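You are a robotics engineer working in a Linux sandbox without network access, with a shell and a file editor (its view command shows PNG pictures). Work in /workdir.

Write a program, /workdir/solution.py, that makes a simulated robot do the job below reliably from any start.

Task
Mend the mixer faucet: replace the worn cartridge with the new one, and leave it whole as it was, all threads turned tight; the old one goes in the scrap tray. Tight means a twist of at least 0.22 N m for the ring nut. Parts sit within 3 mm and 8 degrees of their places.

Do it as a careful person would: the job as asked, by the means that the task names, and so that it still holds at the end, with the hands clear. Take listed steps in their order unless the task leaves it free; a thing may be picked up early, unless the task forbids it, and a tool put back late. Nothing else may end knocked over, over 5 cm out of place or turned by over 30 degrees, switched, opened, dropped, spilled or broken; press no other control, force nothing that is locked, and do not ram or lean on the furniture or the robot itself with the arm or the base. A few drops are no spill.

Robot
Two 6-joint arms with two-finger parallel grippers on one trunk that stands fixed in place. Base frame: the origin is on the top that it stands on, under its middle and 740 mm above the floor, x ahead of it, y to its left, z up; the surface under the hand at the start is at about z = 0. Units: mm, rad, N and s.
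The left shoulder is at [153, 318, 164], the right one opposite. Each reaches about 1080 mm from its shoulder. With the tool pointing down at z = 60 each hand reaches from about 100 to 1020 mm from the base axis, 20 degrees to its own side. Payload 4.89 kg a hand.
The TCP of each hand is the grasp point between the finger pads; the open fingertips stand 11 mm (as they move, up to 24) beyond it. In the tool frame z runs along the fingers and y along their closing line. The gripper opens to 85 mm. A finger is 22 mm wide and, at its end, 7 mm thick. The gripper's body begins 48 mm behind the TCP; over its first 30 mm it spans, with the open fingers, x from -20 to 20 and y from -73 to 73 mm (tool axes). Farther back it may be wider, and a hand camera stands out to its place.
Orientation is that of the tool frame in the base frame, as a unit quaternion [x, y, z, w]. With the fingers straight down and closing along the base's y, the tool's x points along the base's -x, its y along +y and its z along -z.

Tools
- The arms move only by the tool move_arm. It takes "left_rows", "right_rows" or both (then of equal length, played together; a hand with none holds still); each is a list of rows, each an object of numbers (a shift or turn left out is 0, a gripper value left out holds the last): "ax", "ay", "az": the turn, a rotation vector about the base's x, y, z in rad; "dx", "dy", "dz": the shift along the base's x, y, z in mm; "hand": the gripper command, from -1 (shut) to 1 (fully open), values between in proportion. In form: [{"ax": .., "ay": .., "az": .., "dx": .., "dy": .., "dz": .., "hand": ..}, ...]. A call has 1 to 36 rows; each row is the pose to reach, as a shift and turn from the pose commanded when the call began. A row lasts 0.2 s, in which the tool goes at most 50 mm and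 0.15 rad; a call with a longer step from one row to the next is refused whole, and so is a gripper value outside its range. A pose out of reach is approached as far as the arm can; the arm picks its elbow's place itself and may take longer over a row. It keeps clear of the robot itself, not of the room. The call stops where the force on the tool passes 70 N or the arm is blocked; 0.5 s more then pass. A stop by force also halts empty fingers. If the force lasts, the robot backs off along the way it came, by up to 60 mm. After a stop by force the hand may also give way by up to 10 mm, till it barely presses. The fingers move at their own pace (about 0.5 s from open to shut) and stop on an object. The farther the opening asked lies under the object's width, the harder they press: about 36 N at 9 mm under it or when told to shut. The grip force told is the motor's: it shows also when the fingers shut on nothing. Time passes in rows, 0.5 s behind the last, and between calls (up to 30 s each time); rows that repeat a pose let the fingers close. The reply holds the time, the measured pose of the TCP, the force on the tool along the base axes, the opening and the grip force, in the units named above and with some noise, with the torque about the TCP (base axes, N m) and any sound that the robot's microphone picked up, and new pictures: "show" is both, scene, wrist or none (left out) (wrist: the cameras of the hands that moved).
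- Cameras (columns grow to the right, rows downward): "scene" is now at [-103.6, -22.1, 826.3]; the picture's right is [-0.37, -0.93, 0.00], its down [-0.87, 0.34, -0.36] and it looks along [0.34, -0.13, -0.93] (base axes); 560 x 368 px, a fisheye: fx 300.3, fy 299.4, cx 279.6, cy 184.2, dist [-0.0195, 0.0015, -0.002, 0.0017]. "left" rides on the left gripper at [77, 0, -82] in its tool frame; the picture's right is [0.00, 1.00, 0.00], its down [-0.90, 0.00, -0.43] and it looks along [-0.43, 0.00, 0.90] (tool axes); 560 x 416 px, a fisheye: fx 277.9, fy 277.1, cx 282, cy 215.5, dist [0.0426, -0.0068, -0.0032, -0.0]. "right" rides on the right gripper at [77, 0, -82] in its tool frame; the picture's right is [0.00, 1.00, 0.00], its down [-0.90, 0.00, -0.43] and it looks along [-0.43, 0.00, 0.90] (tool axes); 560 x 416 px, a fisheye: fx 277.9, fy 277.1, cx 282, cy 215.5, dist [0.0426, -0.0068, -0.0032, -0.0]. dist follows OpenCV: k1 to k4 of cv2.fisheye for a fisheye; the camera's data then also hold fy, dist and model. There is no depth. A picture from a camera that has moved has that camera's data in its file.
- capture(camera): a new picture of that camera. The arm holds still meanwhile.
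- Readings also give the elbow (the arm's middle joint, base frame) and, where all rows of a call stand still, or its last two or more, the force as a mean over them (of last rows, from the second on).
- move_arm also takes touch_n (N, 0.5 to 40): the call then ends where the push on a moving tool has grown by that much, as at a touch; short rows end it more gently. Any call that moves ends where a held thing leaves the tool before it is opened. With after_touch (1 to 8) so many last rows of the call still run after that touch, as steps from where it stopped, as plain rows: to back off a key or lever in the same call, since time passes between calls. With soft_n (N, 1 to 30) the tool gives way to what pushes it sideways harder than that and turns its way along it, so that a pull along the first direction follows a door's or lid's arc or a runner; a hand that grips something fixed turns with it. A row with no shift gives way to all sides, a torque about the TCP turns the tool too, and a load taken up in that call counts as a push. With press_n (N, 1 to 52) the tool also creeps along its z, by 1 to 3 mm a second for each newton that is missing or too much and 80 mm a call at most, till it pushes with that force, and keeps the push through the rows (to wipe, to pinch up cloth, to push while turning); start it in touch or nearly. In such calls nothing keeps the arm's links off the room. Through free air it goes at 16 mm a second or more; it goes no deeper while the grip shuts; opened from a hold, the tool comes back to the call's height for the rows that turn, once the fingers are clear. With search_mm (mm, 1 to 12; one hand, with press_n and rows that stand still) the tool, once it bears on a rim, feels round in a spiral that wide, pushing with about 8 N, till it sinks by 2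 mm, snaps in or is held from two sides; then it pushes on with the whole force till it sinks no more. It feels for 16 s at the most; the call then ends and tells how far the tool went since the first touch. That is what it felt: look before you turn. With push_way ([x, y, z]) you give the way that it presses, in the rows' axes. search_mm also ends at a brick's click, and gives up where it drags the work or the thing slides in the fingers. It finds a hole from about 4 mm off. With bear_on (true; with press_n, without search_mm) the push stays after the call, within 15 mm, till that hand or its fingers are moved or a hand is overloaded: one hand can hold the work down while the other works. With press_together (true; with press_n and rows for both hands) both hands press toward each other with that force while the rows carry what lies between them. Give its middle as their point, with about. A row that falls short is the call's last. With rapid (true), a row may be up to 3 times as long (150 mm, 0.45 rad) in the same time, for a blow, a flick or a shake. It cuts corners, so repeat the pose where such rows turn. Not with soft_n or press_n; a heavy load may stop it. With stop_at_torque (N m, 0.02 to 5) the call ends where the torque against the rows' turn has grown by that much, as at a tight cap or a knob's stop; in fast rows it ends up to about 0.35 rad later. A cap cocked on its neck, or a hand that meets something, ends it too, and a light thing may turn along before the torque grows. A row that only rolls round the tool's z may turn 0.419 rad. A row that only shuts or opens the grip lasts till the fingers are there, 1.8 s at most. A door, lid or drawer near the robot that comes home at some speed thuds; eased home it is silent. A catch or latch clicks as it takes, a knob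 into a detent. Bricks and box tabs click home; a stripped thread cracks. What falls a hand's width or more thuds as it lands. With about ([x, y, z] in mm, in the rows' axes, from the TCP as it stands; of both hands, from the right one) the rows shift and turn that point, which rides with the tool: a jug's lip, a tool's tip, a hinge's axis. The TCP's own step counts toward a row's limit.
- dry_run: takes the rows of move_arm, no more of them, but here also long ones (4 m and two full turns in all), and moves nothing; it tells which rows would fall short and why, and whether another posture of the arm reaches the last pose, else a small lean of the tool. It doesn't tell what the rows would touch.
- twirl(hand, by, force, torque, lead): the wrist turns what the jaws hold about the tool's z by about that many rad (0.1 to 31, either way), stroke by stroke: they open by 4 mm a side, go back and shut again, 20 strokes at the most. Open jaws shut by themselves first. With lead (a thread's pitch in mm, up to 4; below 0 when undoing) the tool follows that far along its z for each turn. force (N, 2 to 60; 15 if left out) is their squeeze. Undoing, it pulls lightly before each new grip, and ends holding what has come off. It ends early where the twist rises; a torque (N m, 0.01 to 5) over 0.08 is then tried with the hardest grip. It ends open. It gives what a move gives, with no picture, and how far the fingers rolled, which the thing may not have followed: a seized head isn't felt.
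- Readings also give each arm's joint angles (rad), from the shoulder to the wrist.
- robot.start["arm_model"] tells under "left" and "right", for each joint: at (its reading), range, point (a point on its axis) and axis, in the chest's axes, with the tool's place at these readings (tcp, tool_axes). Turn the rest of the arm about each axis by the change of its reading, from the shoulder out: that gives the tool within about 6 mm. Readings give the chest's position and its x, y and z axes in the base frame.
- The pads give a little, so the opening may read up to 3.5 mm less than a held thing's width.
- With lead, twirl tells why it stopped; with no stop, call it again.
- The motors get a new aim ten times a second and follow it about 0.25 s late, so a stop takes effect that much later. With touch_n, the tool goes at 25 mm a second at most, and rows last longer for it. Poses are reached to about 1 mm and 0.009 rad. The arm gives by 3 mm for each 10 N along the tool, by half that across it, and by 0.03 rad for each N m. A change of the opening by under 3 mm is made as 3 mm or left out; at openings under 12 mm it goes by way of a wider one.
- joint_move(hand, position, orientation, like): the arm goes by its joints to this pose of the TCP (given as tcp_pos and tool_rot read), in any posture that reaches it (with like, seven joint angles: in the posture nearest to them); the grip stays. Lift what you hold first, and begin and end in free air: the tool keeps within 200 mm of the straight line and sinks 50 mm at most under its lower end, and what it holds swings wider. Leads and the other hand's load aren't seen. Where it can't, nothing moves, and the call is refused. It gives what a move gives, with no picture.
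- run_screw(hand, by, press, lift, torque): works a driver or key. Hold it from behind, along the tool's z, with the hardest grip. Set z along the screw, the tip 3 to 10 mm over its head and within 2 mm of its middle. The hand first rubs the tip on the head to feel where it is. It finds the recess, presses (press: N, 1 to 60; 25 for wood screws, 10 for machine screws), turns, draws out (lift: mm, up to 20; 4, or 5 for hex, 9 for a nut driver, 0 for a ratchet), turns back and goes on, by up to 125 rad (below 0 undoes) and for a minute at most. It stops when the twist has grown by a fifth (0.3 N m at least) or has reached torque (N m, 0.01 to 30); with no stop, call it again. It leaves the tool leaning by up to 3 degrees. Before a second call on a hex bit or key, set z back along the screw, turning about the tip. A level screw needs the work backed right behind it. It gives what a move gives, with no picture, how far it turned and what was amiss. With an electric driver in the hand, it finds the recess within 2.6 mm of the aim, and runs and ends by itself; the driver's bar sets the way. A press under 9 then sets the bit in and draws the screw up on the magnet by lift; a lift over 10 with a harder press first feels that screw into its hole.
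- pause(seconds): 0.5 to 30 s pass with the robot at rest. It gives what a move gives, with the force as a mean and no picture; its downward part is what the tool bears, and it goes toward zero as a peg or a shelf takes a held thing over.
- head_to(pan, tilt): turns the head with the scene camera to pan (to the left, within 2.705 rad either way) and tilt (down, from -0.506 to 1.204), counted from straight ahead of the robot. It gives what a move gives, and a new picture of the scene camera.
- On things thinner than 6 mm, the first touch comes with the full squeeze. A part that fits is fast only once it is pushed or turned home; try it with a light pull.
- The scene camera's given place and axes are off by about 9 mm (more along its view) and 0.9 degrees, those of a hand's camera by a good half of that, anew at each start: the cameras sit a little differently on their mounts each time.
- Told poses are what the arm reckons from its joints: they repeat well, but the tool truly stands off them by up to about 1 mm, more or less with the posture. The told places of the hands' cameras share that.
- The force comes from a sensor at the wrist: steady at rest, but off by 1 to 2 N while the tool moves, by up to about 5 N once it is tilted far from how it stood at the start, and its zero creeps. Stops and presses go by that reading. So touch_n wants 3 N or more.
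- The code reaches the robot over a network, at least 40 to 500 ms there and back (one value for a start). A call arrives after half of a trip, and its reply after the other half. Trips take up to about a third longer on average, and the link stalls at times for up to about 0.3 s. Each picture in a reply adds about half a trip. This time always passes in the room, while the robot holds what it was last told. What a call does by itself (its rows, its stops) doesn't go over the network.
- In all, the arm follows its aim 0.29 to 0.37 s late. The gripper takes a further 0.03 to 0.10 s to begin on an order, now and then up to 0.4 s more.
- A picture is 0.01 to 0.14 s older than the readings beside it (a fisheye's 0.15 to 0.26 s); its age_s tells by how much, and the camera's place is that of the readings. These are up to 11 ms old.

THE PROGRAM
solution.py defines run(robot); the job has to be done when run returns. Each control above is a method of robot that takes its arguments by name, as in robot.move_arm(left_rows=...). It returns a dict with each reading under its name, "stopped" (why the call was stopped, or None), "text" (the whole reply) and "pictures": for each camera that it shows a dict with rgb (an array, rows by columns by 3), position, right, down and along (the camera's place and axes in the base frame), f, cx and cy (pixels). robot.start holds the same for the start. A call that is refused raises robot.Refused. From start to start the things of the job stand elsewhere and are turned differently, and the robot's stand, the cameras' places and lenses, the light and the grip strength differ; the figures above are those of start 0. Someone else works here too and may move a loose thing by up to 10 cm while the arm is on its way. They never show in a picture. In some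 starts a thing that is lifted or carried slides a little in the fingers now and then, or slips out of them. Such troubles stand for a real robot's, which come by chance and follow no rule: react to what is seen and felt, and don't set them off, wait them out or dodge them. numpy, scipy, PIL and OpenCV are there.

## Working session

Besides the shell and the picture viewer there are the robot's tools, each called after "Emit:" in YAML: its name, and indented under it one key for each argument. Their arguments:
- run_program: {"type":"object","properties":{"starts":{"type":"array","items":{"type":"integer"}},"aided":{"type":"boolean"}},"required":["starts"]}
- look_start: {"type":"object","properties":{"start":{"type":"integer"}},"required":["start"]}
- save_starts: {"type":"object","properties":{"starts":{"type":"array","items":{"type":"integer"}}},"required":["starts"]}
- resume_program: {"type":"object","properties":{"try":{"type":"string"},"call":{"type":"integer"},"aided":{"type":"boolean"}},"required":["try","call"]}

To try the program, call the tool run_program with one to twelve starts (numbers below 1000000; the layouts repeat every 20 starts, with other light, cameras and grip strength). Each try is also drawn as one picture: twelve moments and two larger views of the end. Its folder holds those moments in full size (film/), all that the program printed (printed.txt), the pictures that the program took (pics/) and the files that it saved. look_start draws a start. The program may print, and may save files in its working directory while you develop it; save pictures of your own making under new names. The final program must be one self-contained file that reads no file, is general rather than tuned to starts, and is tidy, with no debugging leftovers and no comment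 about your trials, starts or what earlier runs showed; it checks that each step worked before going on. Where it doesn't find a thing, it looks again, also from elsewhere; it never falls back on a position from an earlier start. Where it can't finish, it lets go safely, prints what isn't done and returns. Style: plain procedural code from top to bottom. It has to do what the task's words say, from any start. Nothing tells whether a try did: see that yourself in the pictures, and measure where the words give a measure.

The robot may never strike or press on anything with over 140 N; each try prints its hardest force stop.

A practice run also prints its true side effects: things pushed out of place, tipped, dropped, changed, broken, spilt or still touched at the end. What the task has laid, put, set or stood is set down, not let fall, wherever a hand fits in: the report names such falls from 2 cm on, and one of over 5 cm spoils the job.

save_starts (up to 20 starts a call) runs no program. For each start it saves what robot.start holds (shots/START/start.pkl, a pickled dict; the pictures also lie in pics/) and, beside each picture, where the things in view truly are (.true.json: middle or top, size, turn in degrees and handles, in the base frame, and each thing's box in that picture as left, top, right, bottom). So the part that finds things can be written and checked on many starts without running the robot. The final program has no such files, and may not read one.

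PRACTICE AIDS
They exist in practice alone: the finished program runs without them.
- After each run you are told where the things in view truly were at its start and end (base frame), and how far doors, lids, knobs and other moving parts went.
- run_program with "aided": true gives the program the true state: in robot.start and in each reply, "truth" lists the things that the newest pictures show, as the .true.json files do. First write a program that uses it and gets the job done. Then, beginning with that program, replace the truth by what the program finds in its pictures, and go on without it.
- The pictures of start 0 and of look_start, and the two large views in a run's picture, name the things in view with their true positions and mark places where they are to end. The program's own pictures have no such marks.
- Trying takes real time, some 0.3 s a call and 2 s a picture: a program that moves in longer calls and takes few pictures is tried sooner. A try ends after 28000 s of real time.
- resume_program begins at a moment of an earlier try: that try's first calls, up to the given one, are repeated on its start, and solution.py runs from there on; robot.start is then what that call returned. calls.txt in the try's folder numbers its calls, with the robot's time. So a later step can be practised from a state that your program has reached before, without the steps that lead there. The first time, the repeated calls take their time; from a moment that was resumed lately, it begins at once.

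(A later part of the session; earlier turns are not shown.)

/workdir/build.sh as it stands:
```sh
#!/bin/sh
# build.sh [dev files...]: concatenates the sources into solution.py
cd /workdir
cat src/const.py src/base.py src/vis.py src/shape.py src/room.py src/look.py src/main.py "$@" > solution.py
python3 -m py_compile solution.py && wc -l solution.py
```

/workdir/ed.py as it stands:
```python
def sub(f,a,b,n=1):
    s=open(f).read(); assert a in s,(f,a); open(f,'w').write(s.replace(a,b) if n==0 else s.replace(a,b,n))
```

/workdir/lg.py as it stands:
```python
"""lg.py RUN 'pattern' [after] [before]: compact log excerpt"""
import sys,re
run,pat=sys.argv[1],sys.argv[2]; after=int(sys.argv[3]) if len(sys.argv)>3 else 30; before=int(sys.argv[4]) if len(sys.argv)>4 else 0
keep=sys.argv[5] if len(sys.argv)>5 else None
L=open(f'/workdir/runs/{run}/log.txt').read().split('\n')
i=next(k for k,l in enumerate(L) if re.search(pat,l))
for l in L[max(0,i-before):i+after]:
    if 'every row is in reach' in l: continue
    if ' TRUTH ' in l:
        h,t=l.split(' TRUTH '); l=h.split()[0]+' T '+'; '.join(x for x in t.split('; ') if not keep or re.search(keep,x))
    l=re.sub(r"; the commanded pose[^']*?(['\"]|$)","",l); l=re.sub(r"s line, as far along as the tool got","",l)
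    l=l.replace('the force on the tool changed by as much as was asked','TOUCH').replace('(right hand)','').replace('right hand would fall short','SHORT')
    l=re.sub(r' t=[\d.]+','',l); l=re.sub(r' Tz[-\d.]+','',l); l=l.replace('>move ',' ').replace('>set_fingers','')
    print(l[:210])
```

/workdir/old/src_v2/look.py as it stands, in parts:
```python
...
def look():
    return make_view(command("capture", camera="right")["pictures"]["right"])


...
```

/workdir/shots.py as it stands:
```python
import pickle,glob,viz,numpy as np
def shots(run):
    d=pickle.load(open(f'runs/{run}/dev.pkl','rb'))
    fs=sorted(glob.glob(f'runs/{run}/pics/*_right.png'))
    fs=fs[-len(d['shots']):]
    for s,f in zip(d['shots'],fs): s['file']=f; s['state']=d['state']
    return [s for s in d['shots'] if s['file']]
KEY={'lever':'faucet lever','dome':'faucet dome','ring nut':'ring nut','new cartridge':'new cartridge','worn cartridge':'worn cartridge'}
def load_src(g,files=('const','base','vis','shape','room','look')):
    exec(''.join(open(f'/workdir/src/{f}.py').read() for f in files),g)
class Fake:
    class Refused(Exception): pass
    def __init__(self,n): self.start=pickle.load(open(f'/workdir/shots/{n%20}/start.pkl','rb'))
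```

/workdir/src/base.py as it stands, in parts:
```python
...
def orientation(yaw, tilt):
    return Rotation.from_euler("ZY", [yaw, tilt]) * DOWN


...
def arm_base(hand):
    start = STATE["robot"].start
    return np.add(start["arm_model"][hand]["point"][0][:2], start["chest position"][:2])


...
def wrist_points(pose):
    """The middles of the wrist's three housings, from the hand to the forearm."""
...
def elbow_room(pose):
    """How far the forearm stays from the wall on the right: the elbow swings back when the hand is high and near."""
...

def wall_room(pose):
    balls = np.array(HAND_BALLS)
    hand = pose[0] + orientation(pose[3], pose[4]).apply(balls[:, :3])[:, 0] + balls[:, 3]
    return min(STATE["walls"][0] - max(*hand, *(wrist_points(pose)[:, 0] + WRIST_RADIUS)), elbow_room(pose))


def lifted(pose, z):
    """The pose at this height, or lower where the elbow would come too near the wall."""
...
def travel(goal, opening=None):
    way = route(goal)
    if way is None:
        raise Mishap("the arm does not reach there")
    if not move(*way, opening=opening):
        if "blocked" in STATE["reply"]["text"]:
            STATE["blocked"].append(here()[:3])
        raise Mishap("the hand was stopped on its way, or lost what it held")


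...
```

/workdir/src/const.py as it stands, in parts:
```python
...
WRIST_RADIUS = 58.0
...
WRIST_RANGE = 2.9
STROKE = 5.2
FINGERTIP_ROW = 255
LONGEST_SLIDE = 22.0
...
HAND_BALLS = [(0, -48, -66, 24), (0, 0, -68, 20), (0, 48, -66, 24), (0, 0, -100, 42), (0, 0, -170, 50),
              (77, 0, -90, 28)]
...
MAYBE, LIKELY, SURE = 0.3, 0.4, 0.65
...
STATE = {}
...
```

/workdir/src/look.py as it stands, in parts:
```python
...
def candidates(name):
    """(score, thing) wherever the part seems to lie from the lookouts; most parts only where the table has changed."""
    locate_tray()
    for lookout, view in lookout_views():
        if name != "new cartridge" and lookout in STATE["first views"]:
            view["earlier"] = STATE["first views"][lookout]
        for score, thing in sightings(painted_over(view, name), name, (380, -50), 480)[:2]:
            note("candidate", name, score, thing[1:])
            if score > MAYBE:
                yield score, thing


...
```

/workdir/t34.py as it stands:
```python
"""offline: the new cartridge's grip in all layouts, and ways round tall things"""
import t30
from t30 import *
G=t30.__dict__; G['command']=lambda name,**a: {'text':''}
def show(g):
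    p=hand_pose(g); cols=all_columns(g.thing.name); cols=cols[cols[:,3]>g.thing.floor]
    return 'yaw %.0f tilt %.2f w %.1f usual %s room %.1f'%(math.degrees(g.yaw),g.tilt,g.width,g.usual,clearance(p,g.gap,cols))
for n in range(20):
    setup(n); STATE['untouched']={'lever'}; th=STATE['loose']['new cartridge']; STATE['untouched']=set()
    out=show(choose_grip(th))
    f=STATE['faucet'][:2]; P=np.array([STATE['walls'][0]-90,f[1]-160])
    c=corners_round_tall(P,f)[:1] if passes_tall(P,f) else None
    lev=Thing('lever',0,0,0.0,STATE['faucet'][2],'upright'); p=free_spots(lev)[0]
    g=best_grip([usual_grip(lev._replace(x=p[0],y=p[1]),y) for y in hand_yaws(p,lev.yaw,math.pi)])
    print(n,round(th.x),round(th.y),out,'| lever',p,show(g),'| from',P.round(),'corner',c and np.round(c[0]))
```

```bash
cd /workdir; python3 lg.py 035_start128 'DROP new' 34 3 new | cut -c1-260 | head -26; echo; python3 lg.py 035_start130 'DROP new' 22 2 new | cut -c1-260 | head -16; echo; python3 lg.py 035_start122 'refused' 3 8 new | cut -c1-220
```

```text
177 lower_on>travel>travel [565.2, -190.0, 95.0] y9.1 t-28.1 F[0.6, 0.0, 0.8] op8.8 
178 put_on>lower_on>travel [695.4, -189.9, 94.9] y9.1 t-28.0 F[-0.1, 0.2, 0.4] op8.8 
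## DROP new cartridge [695.40 -189.90 94.90 0.16 -0.49]
179 put_on>lower_on>travel [695.5, -190.0, 95.0] y9.2 t-27.6 F[0.4, 0.0, 1.4] op32.9 
180 put_on>lower_on>travel [565.6, -188.9, 155.3] y9.1 t-28.0 F[0.7, -0.3, 0.7] op32.9 
181 put_on>lower_on>travel [565.7, -189.0, 155.2] y9.1 t-28.0 F[0.8, -0.1, 1.1] op0.0 
## MISHAP deliberate drop of the new cartridge
182 free_hand>let_go [565.7, -189.0, 155.2] y9.1 t-28.0 F[0.8, 0.2, 0.8] op22.1 
183 free_hand>rise [565.9, -188.8, 235.4] y9.1 t-28.0 F[0.0, 0.0, 0.6] op22.1 
185 feel_top>travel>travel [269.5, 129.1, 224.7] y-0.0 t-0.2 F[0.0, 0.6, 0.5] op0.0 
186 take_off>feel_top>descend [269.9, 129.3, 178.0] y-0.0 t-0.2 F[0.1, 0.2, 0.7] op0.0 
## top new cartridge -8.17
187 take_off>feel_top>rise [270.0, 129.4, 235.3] y-0.0 t-0.2 F[-0.5, 0.1, -0.4] op0.0 
188 take_off>free_hand>let_go [270.0, 129.4, 235.2] y-0.0 t-0.2 F[-0.5, 0.0, 0.0] op22.1 
191 look_from>travel>travel [299.6, -71.2, 329.7] y-0.0 t0.1 F[-0.3, 0.7, -0.2] op85.2 
192 T newcart [724.0, -184.0, 36.0] 102.0/0
195 look_from>travel>travel [440.2, -200.7, 420.2] y0.1 t0.0 F[-0.6, 0.4, -0.1] op85.2 
196 T newcart [724.0, -184.0, 36.0] 102.0/0
199 look_from>travel>travel [260.1, -169.8, 419.7] y0.1 t-0.1 F[0.4, 0.0, 0.2] op85.2 
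200 T newcart [724.0, -184.0, 36.0] 102.0/0
## candidate new cartridge 0.33 [57.50 -549.00 0.00 2.22 lying]
201 best_pose>route><genexpr>>reachable SHORT: row 2, 3, 4, 5, 6, 7, 8, 9 (row 2: the arm would meet the robot's body; short by 4.0 mm and
202 best_pose>route><genexpr>>reachable SHORT: row 9, 10, 11, 12 (row 9: the arm would meet the robot's body; short by 83.0 mm and 0.803 r
203 best_pose>route><genexpr>>reachable SHORT: row 3, 4, 5, 6, 7, 8 (row 3: the arm would meet the robot's body; short by 33.0 mm and 0.78
205 travel>route><genexpr>>reachable SHORT: row 3, 4, 5, 6, 7, 8 (row 3: the arm would meet the robot's body; short by 33.0 mm and 0.78
207 look_from>travel>travel [439.5, -199.9, 345.1] y-145.9 t0.3 F[-0.1, 0.3, -0.5] op85.2 

175 lower_on>travel>travel [619.8, -182.7, 112.1] y-1.6 t-29.7 F[0.8, -1.0, 2.6] op9.2 
176 put_on>lower_on>travel [747.6, -182.0, 112.3] y-2.1 t-29.1 F[-0.8, -0.5, 2.1] op8.8 ["stopped in row 10 : TOUCH"]
## DROP new cartridge [747.60 -182.00 112.30 -0.04 -0.51]
177 put_on>lower_on>travel [747.7, -182.1, 112.3] y-2.1 t-29.1 F[0.5, -1.1, 2.4] op32.8 
178 put_on>lower_on>travel [619.7, -182.7, 172.5] y-2.1 t-29.3 F[1.4, -0.4, 2.4] op32.8 
179 put_on>lower_on>travel [619.7, -182.6, 172.4] y-1.6 t-29.3 F[1.3, -0.4, 2.4] op0.0 
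## MISHAP deliberate drop of the new cartridge
180 free_hand>let_go [619.7, -182.6, 172.4] y-1.6 t-29.3 F[1.2, -0.8, 2.4] op22.0 
181 free_hand>rise [619.9, -182.5, 235.2] y-1.6 t-29.3 F[0.8, -0.4, 1.9] op22.0 
183 feel_top>travel>travel [319.3, 180.1, 225.0] y-0.2 t-0.2 F[0.4, 0.1, 0.3] op0.0 
184 take_off>feel_top>descend [319.5, 179.7, 178.7] y-0.2 t-0.2 F[0.6, 0.2, 0.4] op0.0 
## top new cartridge -7.47
185 take_off>feel_top>rise [319.5, 179.8, 234.4] y-0.2 t-0.3 F[-0.1, 0.4, -0.2] op0.0 
186 take_off>free_hand>let_go [319.5, 179.8, 234.3] y-0.2 t-0.3 F[-0.1, 0.1, -0.3] op22.0 
189 look_from>travel>travel [228.2, 28.2, 329.7] y0.2 t0.5 F[0.6, -0.1, 0.5] op85.1 
190 T newcart [778.0, -183.0, 36.0] 88.0/0

239 look_from>travel>travel [90.4, -641.6, 336.2] y-220.8 t3.9 F[8.9, 30.3, 15.6] op84.8 
240 T newcart [722.0, -283.0, 36.0] -164.0/0
## sight new cartridge []
241 lookout_views>route><genexpr>>reachable SHORT: row 2, 3, 4, 5, 6, 7, 8 (row 2: the arm can't take that pose from this posture; short by 14
243 travel>route><genexpr>>reachable SHORT: row 2, 3, 4, 5, 6, 7, 8 (row 2: the arm can't take that pose from this posture; short by 14
245 look_from>travel>travel [437.8, -202.3, 296.8] y-94.6 t-1.9 F[0.4, 1.1, 0.6] op85.2 
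## MISHAP the robot refused a move (row 1 steps farther than a row can; nothing moved)
247 feel_top>travel>travel [270.1, 81.4, 224.9] y0.0 t-0.3 F[0.5, 0.2, 0.4] op0.0 
```

```bash
cd /workdir && python3 lg.py 035_start128 '^207 ' 30 0 new | cut -c1-230 | grep -v ' T ' | head -18; echo; python3 lg.py 035_start130 '^190 ' 34 0 new | grep -v ' T ' | cut -c1-230 | head -16; echo; python3 lg.py 035_start122 '^239 ' 1 9 new | grep -v ' T ' | cut -c1-200; grep -h '## faucet' runs/035_start1{22,28,30}/log.txt | cut -c1-150
```

```text
207 look_from>travel>travel [439.5, -199.9, 345.1] y-145.9 t0.3 F[-0.1, 0.3, -0.5] op85.2 
208 look_from>travel>travel [188.5, -589.2, 349.1] y-218.0 t1.9 F[1.7, 3.6, 0.5] op84.8 ['stopped in row 23 : the force on the tool passed its limit at 106 N (the readings are from after the stop)]
## MISHAP the hand was stopped on its way, or lost what it held
209 travel>route><genexpr>>reachable SHORT: row 1, 2, 3, 4, 5, 6, 7, 8 (row 1: the arm would meet the robot's body; short by 110.0 mm a
211 feel_top>travel>travel [441.7, -199.1, 285.7] y-70.5 t-0.2 F[-0.1, 0.2, 0.0] op0.0 
212 feel_top>travel>travel [269.5, 129.6, 225.0] y-0.3 t0.5 F[0.0, 0.4, 0.6] op0.0 
213 take_off>feel_top>descend [269.4, 129.0, 178.6] y-0.3 t0.5 F[-0.5, 0.5, 0.2] op0.0 
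## top new cartridge -7.57
214 take_off>feel_top>rise [269.3, 129.2, 235.0] y-0.3 t0.5 F[-0.2, 0.5, -0.2] op0.0 
215 take_off>free_hand>let_go [269.3, 129.3, 234.9] y-0.3 t0.5 F[0.1, 0.3, -0.3] op22.1 
218 look_from>travel>travel [300.3, -71.1, 329.6] y0.2 t-0.0 F[-0.2, 0.7, 0.2] op84.8 
222 look_from>travel>travel [440.2, -200.2, 420.0] y0.3 t-0.2 F[-0.5, 0.8, -0.1] op84.8 
226 look_from>travel>travel [259.7, -169.7, 420.1] y-0.2 t-0.1 F[0.0, 0.4, 0.0] op84.8 
## candidate new cartridge 0.33 [59.00 -552.50 0.00 2.12 lying]
228 best_pose>route><genexpr>>reachable SHORT: row 2, 3, 4, 5, 6, 7, 8, 9 (row 2: the arm would meet the robot's body; short by 5.0 mm and
229 best_pose>route><genexpr>>reachable SHORT: row 9, 10, 11, 12 (row 9: the arm would meet the robot's body; short by 75.0 mm and 0.716 r
230 best_pose>route><genexpr>>reachable SHORT: row 2, 3, 4, 5, 6, 7, 8, 9 (row 2: the arm would meet the robot's body; short by 27.0 mm an
232 travel>route><genexpr>>reachable SHORT: row 2, 3, 4, 5, 6, 7, 8, 9 (row 2: the arm would meet the robot's body; short by 27.0 mm an

193 look_from>travel>travel [440.0, -199.9, 420.3] y0.0 t-0.2 F[0.4, 0.1, -0.6] op85.1 
197 look_from>travel>travel [259.9, -170.3, 420.0] y-0.0 t-0.1 F[1.1, -0.3, 0.5] op85.1 
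## candidate new cartridge 0.34 [11.50 -519.00 0.00 3.08 lying]
199 best_pose>route><genexpr>>reachable SHORT: row 2, 3, 4, 5, 6, 7, 8, 9 (row 2: the arm would meet the robot's body; short by 7.0 mm and
200 best_pose>route><genexpr>>reachable SHORT: row 9, 10, 11, 12, 13 (row 9: the arm would meet the robot's body; short by 40.0 mm and 0.4
201 best_pose>route><genexpr>>reachable SHORT: row 3, 4, 5, 6, 7, 8 (row 3: the arm would meet the robot's body; short by 38.0 mm and 0.92
203 travel>route><genexpr>>reachable SHORT: row 3, 4, 5, 6, 7, 8 (row 3: the arm would meet the robot's body; short by 38.0 mm and 0.92
205 look_from>travel>travel [439.5, -200.3, 345.3] y-146.2 t0.3 F[0.0, -0.2, 0.0] op85.1 
206 look_from>travel>travel [167.1, -539.8, 350.3] y-218.2 t1.6 F[-0.5, 3.4, -1.2] op84.5 ['stopped in row 22 : the force on the tool passed its limit at 85 N (the readings are from after the stop)]
## MISHAP the hand was stopped on its way, or lost what it held
207 travel>route><genexpr>>reachable SHORT: row 1, 2 (row 1: the arm would meet the robot's body; short by 71.0 mm and 0.105 rad; anoth
## MISHAP the arm does not reach there
208 travel>route><genexpr>>reachable SHORT: row 1, 2 (row 1: the arm would meet the robot's body; short by 71.0 mm and 0.105 rad; anoth
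## MISHAP the arm does not reach there
209 travel>route><genexpr>>reachable SHORT: row 1, 2 (row 1: the arm would meet the robot's body; short by 71.0 mm and 0.105 rad; anoth
## MISHAP the arm does not reach there

230 best_pose>route><genexpr>>reachable SHORT: row 9, 10, 11, 12, 13 (row 9: the arm would meet the robot's body; short by 60.0 mm and 0.5
231 best_pose>route><genexpr>>reachable SHORT: row 9, 10, 11, 12, 13 (row 9: the arm would meet the robot's body; short by 72.0 mm and 0.8
232 best_pose>route><genexpr>>reachable SHORT: row 3, 4, 5, 6, 7, 8, 9 (row 3: the arm can't take that pose from this posture; short by 29
233 best_pose>route><genexpr>>reachable SHORT: row 9, 10, 11, 12 (row 9: the arm would meet the robot's body; short by 96.0 mm and 0.96 ra
234 best_pose>route><genexpr>>reachable SHORT: row 2, 3, 4, 5, 6, 7, 8 (row 2: the arm would meet the robot's body; short by 13.0 mm and 0
236 travel>route><genexpr>>reachable SHORT: row 2, 3, 4, 5, 6, 7, 8 (row 2: the arm would meet the robot's body; short by 13.0 mm and 0
238 look_from>travel>travel [439.7, -200.5, 345.0] y-146.2 t0.4 F[0.3, 0.3, -0.4] op85.2 
239 look_from>travel>travel [90.4, -641.6, 336.2] y-220.8 t3.9 F[8.9, 30.3, 15.6] op84.8 
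## faucet [271.60 81.68 0.00] [303.00 -119.00 0.00] [-1.81 2.00 10.45 0.00 -0.01 -0.00] [730.00 -690.00]
## faucet [269.38 129.59 -0.00] [300.00 -71.00 0.00] [3.62 -3.11 -1.27 -0.00 -0.00 -0.00] [725.00 -640.00]
## faucet [319.60 179.01 -0.00] [228.00 28.00 -1.52] [-2.22 -1.70 2.26 -0.00 -0.01 0.00] [775.00 -595.00]
```

```bash
cd /workdir && python3 - <<'E'
from ed import sub
sub('src/base.py','''def wall_room(pose):
    balls = np.array(HAND_BALLS)
    hand = pose[0] + orientation(pose[3], pose[4]).apply(balls[:, :3])[:, 0] + balls[:, 3]
    return min(STATE["walls"][0] - max(*hand, *(wrist_points(pose)[:, 0] + WRIST_RADIUS)), elbow_room(pose))
''','''def wall_room(pose):
    """How far the hand's body, its camera, the wrist and the elbow stay from both walls."""
    balls, (front, right) = np.array(HAND_BALLS), STATE["walls"]
    x, y, _ = np.concatenate([pose[:3] + orientation(pose[3], pose[4]).apply(balls[:, :3]), wrist_points(pose)]).T
    radii = np.array([*balls[:, 3], *[WRIST_RADIUS] * 3])
    return min(front - max(x + radii), min(y - radii) - right, elbow_room(pose))
''')
sub('src/base.py','''        if "blocked" in STATE["reply"]["text"]:
''','''        if any(words in STATE["reply"]["text"] for words in ("blocked", "passed its limit")):
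''')
sub('src/look.py','''            if score > MAYBE:
''','''            if score > MAYBE and math.dist((thing.x, thing.y), arm_base("right")) > SHORTEST_REACH:
''')
sub('src/const.py','''STROKE = 5.2
''','''SHORTEST_REACH = 160.0
STROKE = 5.2
''')
E
cat > t40.py <<'E'
import re,glob,math,pickle,collections
from shots import *
s=Fake(0).start; print([round(a+b) for a,b in zip(s['arm_model']['right']['point'][0][:2],s['chest position'][:2])])
K={'new cartridge':'newcart','lever':'faucleve','dome':'faucdome','ring nut':'ringnut','worn cartridge':'worncart'}
out=collections.defaultdict(list)
for f in sorted(glob.glob('runs/02[0-3]*/log.txt')+glob.glob('runs/03[25]*/log.txt')):
    T={}
    for l in open(f):
        if ' TRUTH ' in l:
            for k,x,y in re.findall(r'(\w+) \[([-\d.]+), ([-\d.]+),',l.split(' TRUTH ')[1]): T[k]=(float(x),float(y))
        m=re.match(r'## candidate (.*?) ([\d.]+) \[([-\d.]+) ([-\d.]+)',l)
        if m and float(m[2])>0.3:
            p=(float(m[3]),float(m[4]))
            if math.dist(p,T.get(K[m[1]],(9e3,0)))>70:
                near=min(T,key=lambda k:math.dist(T[k],p)); out[m[1]].append((float(m[2]),round(p[0]),round(p[1]),near if math.dist(T[near],p)<80 else '-',f[5:8]+f[14:17]))
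for k,v in out.items():
    seen=[]; 
    for c in sorted(v,reverse=True):
        if all(math.dist(c[1:3],o[1:3])>60 for o in seen): seen.append(c)
    print(k,len(v),seen[:9])
E
python3 t40.py
```

```text
[60, -420]
new cartridge 25 [(0.74, 266, 46, '-', '02356/'), (0.35, 16, -522, '-', '035122')]
dome 19 [(0.73, 617, -97, '-', '035120'), (0.55, 596, 102, 'faucleve', '02250/'), (0.52, 710, -278, '-', '02351/'), (0.49, 338, -36, 'newcart', '03291/'), (0.4, 407, -222, 'worncart', '03291/'), (0.39, 744, -495, '-', '02342/'), (0.39, 728, -148, '-', '02351/'), (0.36, 398, -126, 'scratray', '03291/'), (0.34, -71, 348, '-', '02351/')]
ring nut 6 [(0.87, 524, -132, '-', '035137'), (0.82, 325, -226, 'faucdome', '02353/'), (0.76, 302, 14, '-', '02357/'), (0.74, 462, -66, 'faucleve', '03287/'), (0.65, 456, 17, 'faucdome', '02356/'), (0.31, 576, 362, '-', '035122')]
worn cartridge 1 [(0.9, 145, -160, '-', '02353/')]
```

```bash
cd /workdir && sed -i 's/^SHORTEST_REACH = 160.0/SHORTEST_REACH = 150.0/' src/const.py && python3 t34.py | cut -d'|' -f1 > tmp/after.txt; diff tmp/before.txt tmp/after.txt && echo same; python3 final.py; cp solution.py old/solution_v8.py; ./build.sh src/dev.py src/x_wall.py
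```

```text
same
unused top: []
1501 lines; longest 120
state keys: ['blocked', 'failed', 'faucet', 'first views', 'grip', 'loose', 'mount', 'reply', 'rested at', 'robot', 'table colour', 'taken', 'tall', 'tray', 'untouched', 'walls']
1598 solution.py
```

Emit:
run_program:
  starts: [122,128,130,133,134,139]
  aided: true

```text
start 122: the program ran to its end; ended at 1520 s after 817 calls; force stops 0; side effects: mx nut on the floor; picture: runs/036_start122/film.png
truly, at the start (base frame, mm): new cartridge middle [84.0, -15.0, 36.0], turned 176.0 degrees; faucet lever middle [232.0, 80.0, 156.0], turned -90.0 degrees; faucet dome middle [270.0, 80.0, 124.0], turned -90.0 degrees; scrap top [300.0, -120.0, 4.0], turned -90.0 degrees; leaflet middle [487.0, 216.0, 133.0], turned -70.0 degrees; scrap tray middle [300.0, -120.0, 11.0], turned -90.0 degrees
truly, at the end (base frame, mm): new cartridge middle [270.0, 80.0, 126.0], turned 90.0 degrees; faucet lever middle [481.0, -160.0, 13.0], turned -90.0 degrees; faucet dome middle [187.0, -71.0, 19.0], turned -90.0 degrees; worn cartridge middle [303.0, -119.0, 40.0], turned -112.0 degrees; scrap top [300.0, -120.0, 4.0], turned -90.0 degrees; leaflet middle [487.0, 216.0, 133.0], turned -70.0 degrees
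Trying again: deliberate drop of the new cartridge
Trying again: the new cartridge caught on something or slipped out of the fingers
Trying again: deliberate drop of the ring nut
Trying again: the ring nut was not found
Trying again: the ring nut was not found
Trying again: the ring nut was not found
Trying again: the ring nut was not found
Trying again: the ring nut was not found
Trying again: the ring nut was not found
Trying again: the ring nut was not found
Trying again: the ring nut was not found
Trying again: the ring nut was not found
Trying again: the ring nut was not found
Stopped, as the ring nut was not found. Not done: fit the ring nut, fit the dome, fit the lever, check the tray.

start 128: the program ran to its end; ended at 928 s after 532 calls; force stops 0; side effects: none; picture: runs/036_start128/film.png
truly, at the start (base frame, mm): new cartridge middle [120.0, -95.0, 36.0], turned -176.0 degrees; faucet lever middle [232.0, 130.0, 156.0], turned -90.0 degrees; faucet dome middle [270.0, 130.0, 124.0], turned -90.0 degrees; scrap top [300.0, -70.0, 4.0], turned -90.0 degrees; leaflet middle [549.0, 424.0, 133.0], turned -99.0 degrees
truly, at the end (base frame, mm): faucet lever middle [232.0, 130.0, 157.0], turned -90.0 degrees; faucet dome middle [270.0, 130.0, 124.0], turned 129.0 degrees; worn cartridge middle [300.0, -70.0, 40.0], turned -113.0 degrees; scrap top [300.0, -70.0, 4.0], turned -90.0 degrees; scrap tray middle [300.0, -70.0, 11.0], turned -90.0 degrees
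Trying again: deliberate drop of the new cartridge
Trying again: deliberate drop of the ring nut
Trying again: deliberate drop of the dome
The faucet is mended.

start 130: the program ran to its end; ended at 896 s after 570 calls; force stops 0; side effects: none; picture: runs/036_start130/film.png
truly, at the start (base frame, mm): new cartridge middle [254.0, -77.0, 36.0], turned 133.0 degrees; faucet lever middle [282.0, 180.0, 156.0], turned -90.0 degrees; faucet dome middle [320.0, 180.0, 124.0], turned -90.0 degrees; scrap top [228.0, 28.0, 4.0], turned -179.0 degrees; leaflet middle [543.0, 437.0, 133.0], turned -71.0 degrees
truly, at the end (base frame, mm): new cartridge middle [320.0, 180.0, 126.0], turned 90.0 degrees; faucet lever middle [282.0, 180.0, 156.0], turned -90.0 degrees; faucet dome middle [320.0, 180.0, 124.0], turned -137.0 degrees; worn cartridge middle [229.0, 29.0, 40.0], turned -112.0 degrees; scrap top [228.0, 28.0, 4.0], turned -179.0 degrees; scrap tray middle [228.0, 28.0, 11.0], turned -179.0 degrees
Trying again: deliberate drop of the new cartridge
Trying again: deliberate drop of the dome
Trying again: deliberate drop of the lever
The faucet is mended.

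start 133: the program ran to its end; ended at 883 s after 514 calls; force stops 0; side effects: none; picture: runs/036_start133/film.png
truly, at the start (base frame, mm): new cartridge middle [101.0, 96.0, 36.0], turned -119.0 degrees; faucet lever middle [182.0, 30.0, 156.0], turned -90.0 degrees; faucet dome middle [220.0, 30.0, 124.0], turned -90.0 degrees; scrap top [250.0, -170.0, 4.0], turned -90.0 degrees; leaflet middle [422.0, 207.0, 133.0], turned -94.0 degrees
truly, at the end (base frame, mm): new cartridge middle [220.0, 30.0, 126.0], turned -90.0 degrees; faucet lever middle [182.0, 30.0, 157.0], turned -90.0 degrees; faucet dome middle [220.0, 30.0, 124.0], turned 93.0 degrees; worn cartridge middle [252.0, -169.0, 40.0], turned -135.0 degrees; scrap top [250.0, -170.0, 4.0], turned -90.0 degrees; scrap tray middle [250.0, -170.0, 11.0], turned -90.0 degrees
Trying again: deliberate drop of the new cartridge
Trying again: deliberate drop of the dome
Trying again: deliberate drop of the lever
The faucet is mended.

start 134: the program ran to its end; ended at 365 s after 229 calls; force stops 0; side effects: none; picture: runs/036_start134/film.png
truly, at the start (base frame, mm): new cartridge middle [119.0, 11.0, 36.0], turned -53.0 degrees; faucet lever middle [282.0, 180.0, 156.0], turned -90.0 degrees; faucet dome middle [320.0, 180.0, 124.0], turned -90.0 degrees; scrap top [314.0, -26.0, 4.0], turned 13.0 degrees; leaflet middle [597.0, 272.0, 133.0], turned -102.0 degrees
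truly, at the end (base frame, mm): new cartridge middle [121.0, -80.0, 17.0], turned -24.0 degrees; faucet lever middle [472.0, -140.0, 13.0], turned -90.0 degrees; ring nut middle [470.0, -40.0, 8.0], turned -45.0 degrees; faucet dome middle [163.0, -9.0, 19.0], turned -58.0 degrees; worn cartridge middle [310.0, -23.0, 40.0], turned -113.0 degrees; scrap top [310.0, -25.0, 4.0], turned 13.0 degrees; scrap tray middle [310.0, -25.0, 11.0], turned 13.0 degrees
Trying again: the hand was stopped on its way, or lost what it held
Trying again: the new cartridge caught on something or slipped out of the fingers
Trying again: the hand has no room at the new cartridge
Trying again: the hand has no room at the new cartridge
Trying again: the hand has no room at the new cartridge
Trying again: the hand has no room at the new cartridge
Trying again: the hand has no room at the new cartridge
Trying again: the hand has no room at the new cartridge
Trying again: the hand has no room at the new cartridge
Trying again: the hand has no room at the new cartridge
Trying again: the hand has no room at the new cartridge
Trying again: the hand has no room at the new cartridge
Stopped, as the hand has no room at the new cartridge. Not done: fit the new cartridge, fit the ring nut, fit the dome, fit the lever, check the tray.
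Trying again: the hand has no room at the new cartridge
Trying again: the hand has no room at the new cartridge
Trying again: the hand has no room at the new cartridge
Trying again: the hand has no room at the new cartridge
Trying again: the hand has no room at the new cartridge
Trying again: the hand has no room at the new cartridge
Trying again: the hand has no room at the new cartridge
Trying again: the hand has no room at the new cartridge
Trying again: the hand has no room at the new cartridge
Trying again: the hand has no room at the new cartridge
Trying again: the hand has no room at the new cartridge

start 139: the program ran to its end; ended at 1643 s after 808 calls; force stops 0; side effects: none; picture: runs/036_start139/film.png
truly, at the start (base frame, mm): new cartridge middle [64.0, -89.0, 36.0], turned -57.0 degrees; faucet lever middle [232.0, 80.0, 156.0], turned -90.0 degrees; faucet dome middle [270.0, 80.0, 124.0], turned -90.0 degrees; scrap top [300.0, -120.0, 4.0], turned -90.0 degrees; leaflet middle [534.0, 354.0, 133.0], turned -82.0 degrees; scrap tray middle [300.0, -120.0, 11.0], turned -90.0 degrees
truly, at the end (base frame, mm): new cartridge middle [270.0, 80.0, 126.0], turned -90.0 degrees; faucet lever middle [232.0, 80.0, 157.0], turned -90.0 degrees; faucet dome middle [270.0, 80.0, 124.0], turned 167.0 degrees; worn cartridge middle [301.0, -122.0, 40.0], turned -113.0 degrees; scrap top [300.0, -120.0, 4.0], turned -90.0 degrees; scrap tray middle [300.0, -120.0, 11.0], turned -90.0 degrees
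Trying again: deliberate drop of the new cartridge
Trying again: the new cartridge caught on something or slipped out of the fingers
Trying again: the fingers missed the new cartridge
Trying again: deliberate drop of the ring nut
Trying again: deliberate drop of the dome
Trying again: deliberate drop of the lever
The faucet is mended.
```

```bash
cd /workdir; python3 lg.py 036_start134 'MISHAP the new cartridge caught' 12 22 'new|dome' | cut -c1-215 | sed 's/travel>travel/travel/'; tail -8 runs/036_start134/log.txt | cut -c1-170
```

```text
174 look_from>travel [309.2, -22.8, 199.7] y135.2 t-0.1 F[0.3, 0.1, 0.1] op85.2 
175 T newcart [119.0, 12.0, 36.0] -52.0/0; faucdome [160.0, -15.0, 19.0] -58.0/0
## sight worn cartridge [[0.64 307.00 -19.00 4.00 0.00 upright]]
## DONE remove the worn cartridge
178 look_from>travel [119.4, 11.2, 199.7] y179.8 t0.1 F[0.4, 0.0, -0.2] op85.2 
179 T newcart [119.0, 12.0, 36.0] -52.0/0; faucdome [160.0, -15.0, 19.0] -58.0/0
## sight new cartridge [[0.81 119.00 12.50 0.00 -2.51 upright]]
## grip new cartridge [3.77 0 [0.00 0.00 65.00] 10.50 32.50 True]
182 close_on>travel [119.3, 12.8, 199.7] y216.2 t0.0 F[0.7, 0.1, 0.3] op32.9 
183 fetch>pick_up>close_on [118.4, 12.6, 79.7] y215.6 t0.0 F[-0.1, -0.3, 0.4] op32.9 
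184 pick_up>close_on>squeeze [118.4, 12.6, 79.8] y215.6 t0.0 F[0.0, -0.1, 0.2] op8.9 
186 fetch>pick_up>centre_in_fingers [118.4, 12.6, 79.7] y215.6 t0.0 F[-0.1, -0.2, 0.1] op32.9 
187 fetch>pick_up>centre_in_fingers [118.4, 12.4, 79.3] y126.4 t-0.2 F[0.2, 0.1, 0.1] op32.9 
188 pick_up>centre_in_fingers>squeeze [118.4, 12.4, 79.3] y126.4 t-0.2 F[0.1, 0.2, 0.0] op12.0 
189 put_on>fetch>pick_up [118.3, 12.3, 159.3] y126.4 t-0.2 F[0.0, -0.1, -0.4] op0.0 ['stopped in row 10 : the held thing left the tool]
## MISHAP the new cartridge caught on something or slipped out of the fingers
190 free_hand>let_go [118.4, 12.3, 159.2] y126.4 t-0.2 F[-0.1, -0.2, -0.4] op22.1 
191 free_hand>rise [118.0, 12.0, 235.4] y126.4 t-0.2 F[-0.2, -0.1, 0.1] op22.1 
193 feel_top>travel [320.3, 180.9, 224.8] y180.0 t-0.0 F[0.1, 0.0, 0.3] op0.0 
194 take_off>feel_top>descend [319.9, 180.3, 178.5] y179.9 t-0.0 F[0.0, 0.0, 0.6] op0.0 
## top new cartridge -7.67
195 take_off>feel_top>rise [320.2, 180.6, 235.0] y179.9 t-0.1 F[0.3, -0.4, -0.7] op0.0 
196 take_off>free_hand>let_go [320.2, 180.7, 234.9] y179.9 t-0.2 F[0.0, 0.1, -0.7] op22.1 
199 look_from>travel [308.6, -23.1, 329.5] y150.0 t0.1 F[0.3, 0.3, 0.1] op85.2 
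## MISHAP the hand has no room at the new cartridge
## MISHAP the hand has no room at the new cartridge
## MISHAP the hand has no room at the new cartridge
## MISHAP the hand has no room at the new cartridge
## MISHAP the hand has no room at the new cartridge
227 withdraw>descend>move t=362.3 [124.0, -80.8, 23.2] y159.2 t-20.0 F[1.0, -1.5, 0.2] Tz-0.05 op72.5 ["stopped in row 17 (right hand): the force on the tool changed by a
228 withdraw>let_go>set_fingers t=363.3 [123.9, -80.8, 23.1] y159.2 t-20.0 F[0.5, -1.4, -0.3] Tz-0.04 op80.9 
229 withdraw>rise>move t=365.0 [124.0, -81.0, 164.8] y159.2 t-20.0 F[0.5, -1.7, -1.0] Tz-0.09 op80.9 
```

```bash
cd /workdir && ls && wc -l src/*.py
```

```text
__pycache__
build.sh
e1.py
e10.py
e11.py
e12.py
e2.py
e3.py
e4.py
e5.py
e6.py
e7.py
e8.py
e9.py
ed.py
final.py
lg.py
lib.py
mk.sh
mont.py
mt.py
old
pics
recal.py
runs
shots
shots.py
solution.py
src
start0
t1.py
t10.py
t11.py
t12.py
t13.py
t14.py
t15.py
t16.py
t17.py
t18.py
t19.py
t2.py
t20.py
t21.py
t22.py
t23.py
t24.py
t25.py
t26.py
t27.py
t28.py
t29.py
t3.py
t30.py
t31.py
t32.py
t33.py
t34.py
t35.py
t36.py
t37.py
t38.py
t39.py
t4.py
t40.py
t5.py
t6.py
t7.py
t8.py
t9.py
tmp
viz.py
  291 src/base.py
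  120 src/const.py
   57 src/dev.py
  124 src/look.py
  544 src/main.py
  109 src/room.py
  124 src/shape.py
  203 src/vis.py
   26 src/x_drop.py
   17 src/x_probe.py
   26 src/x_wall.py
 1641 total
```

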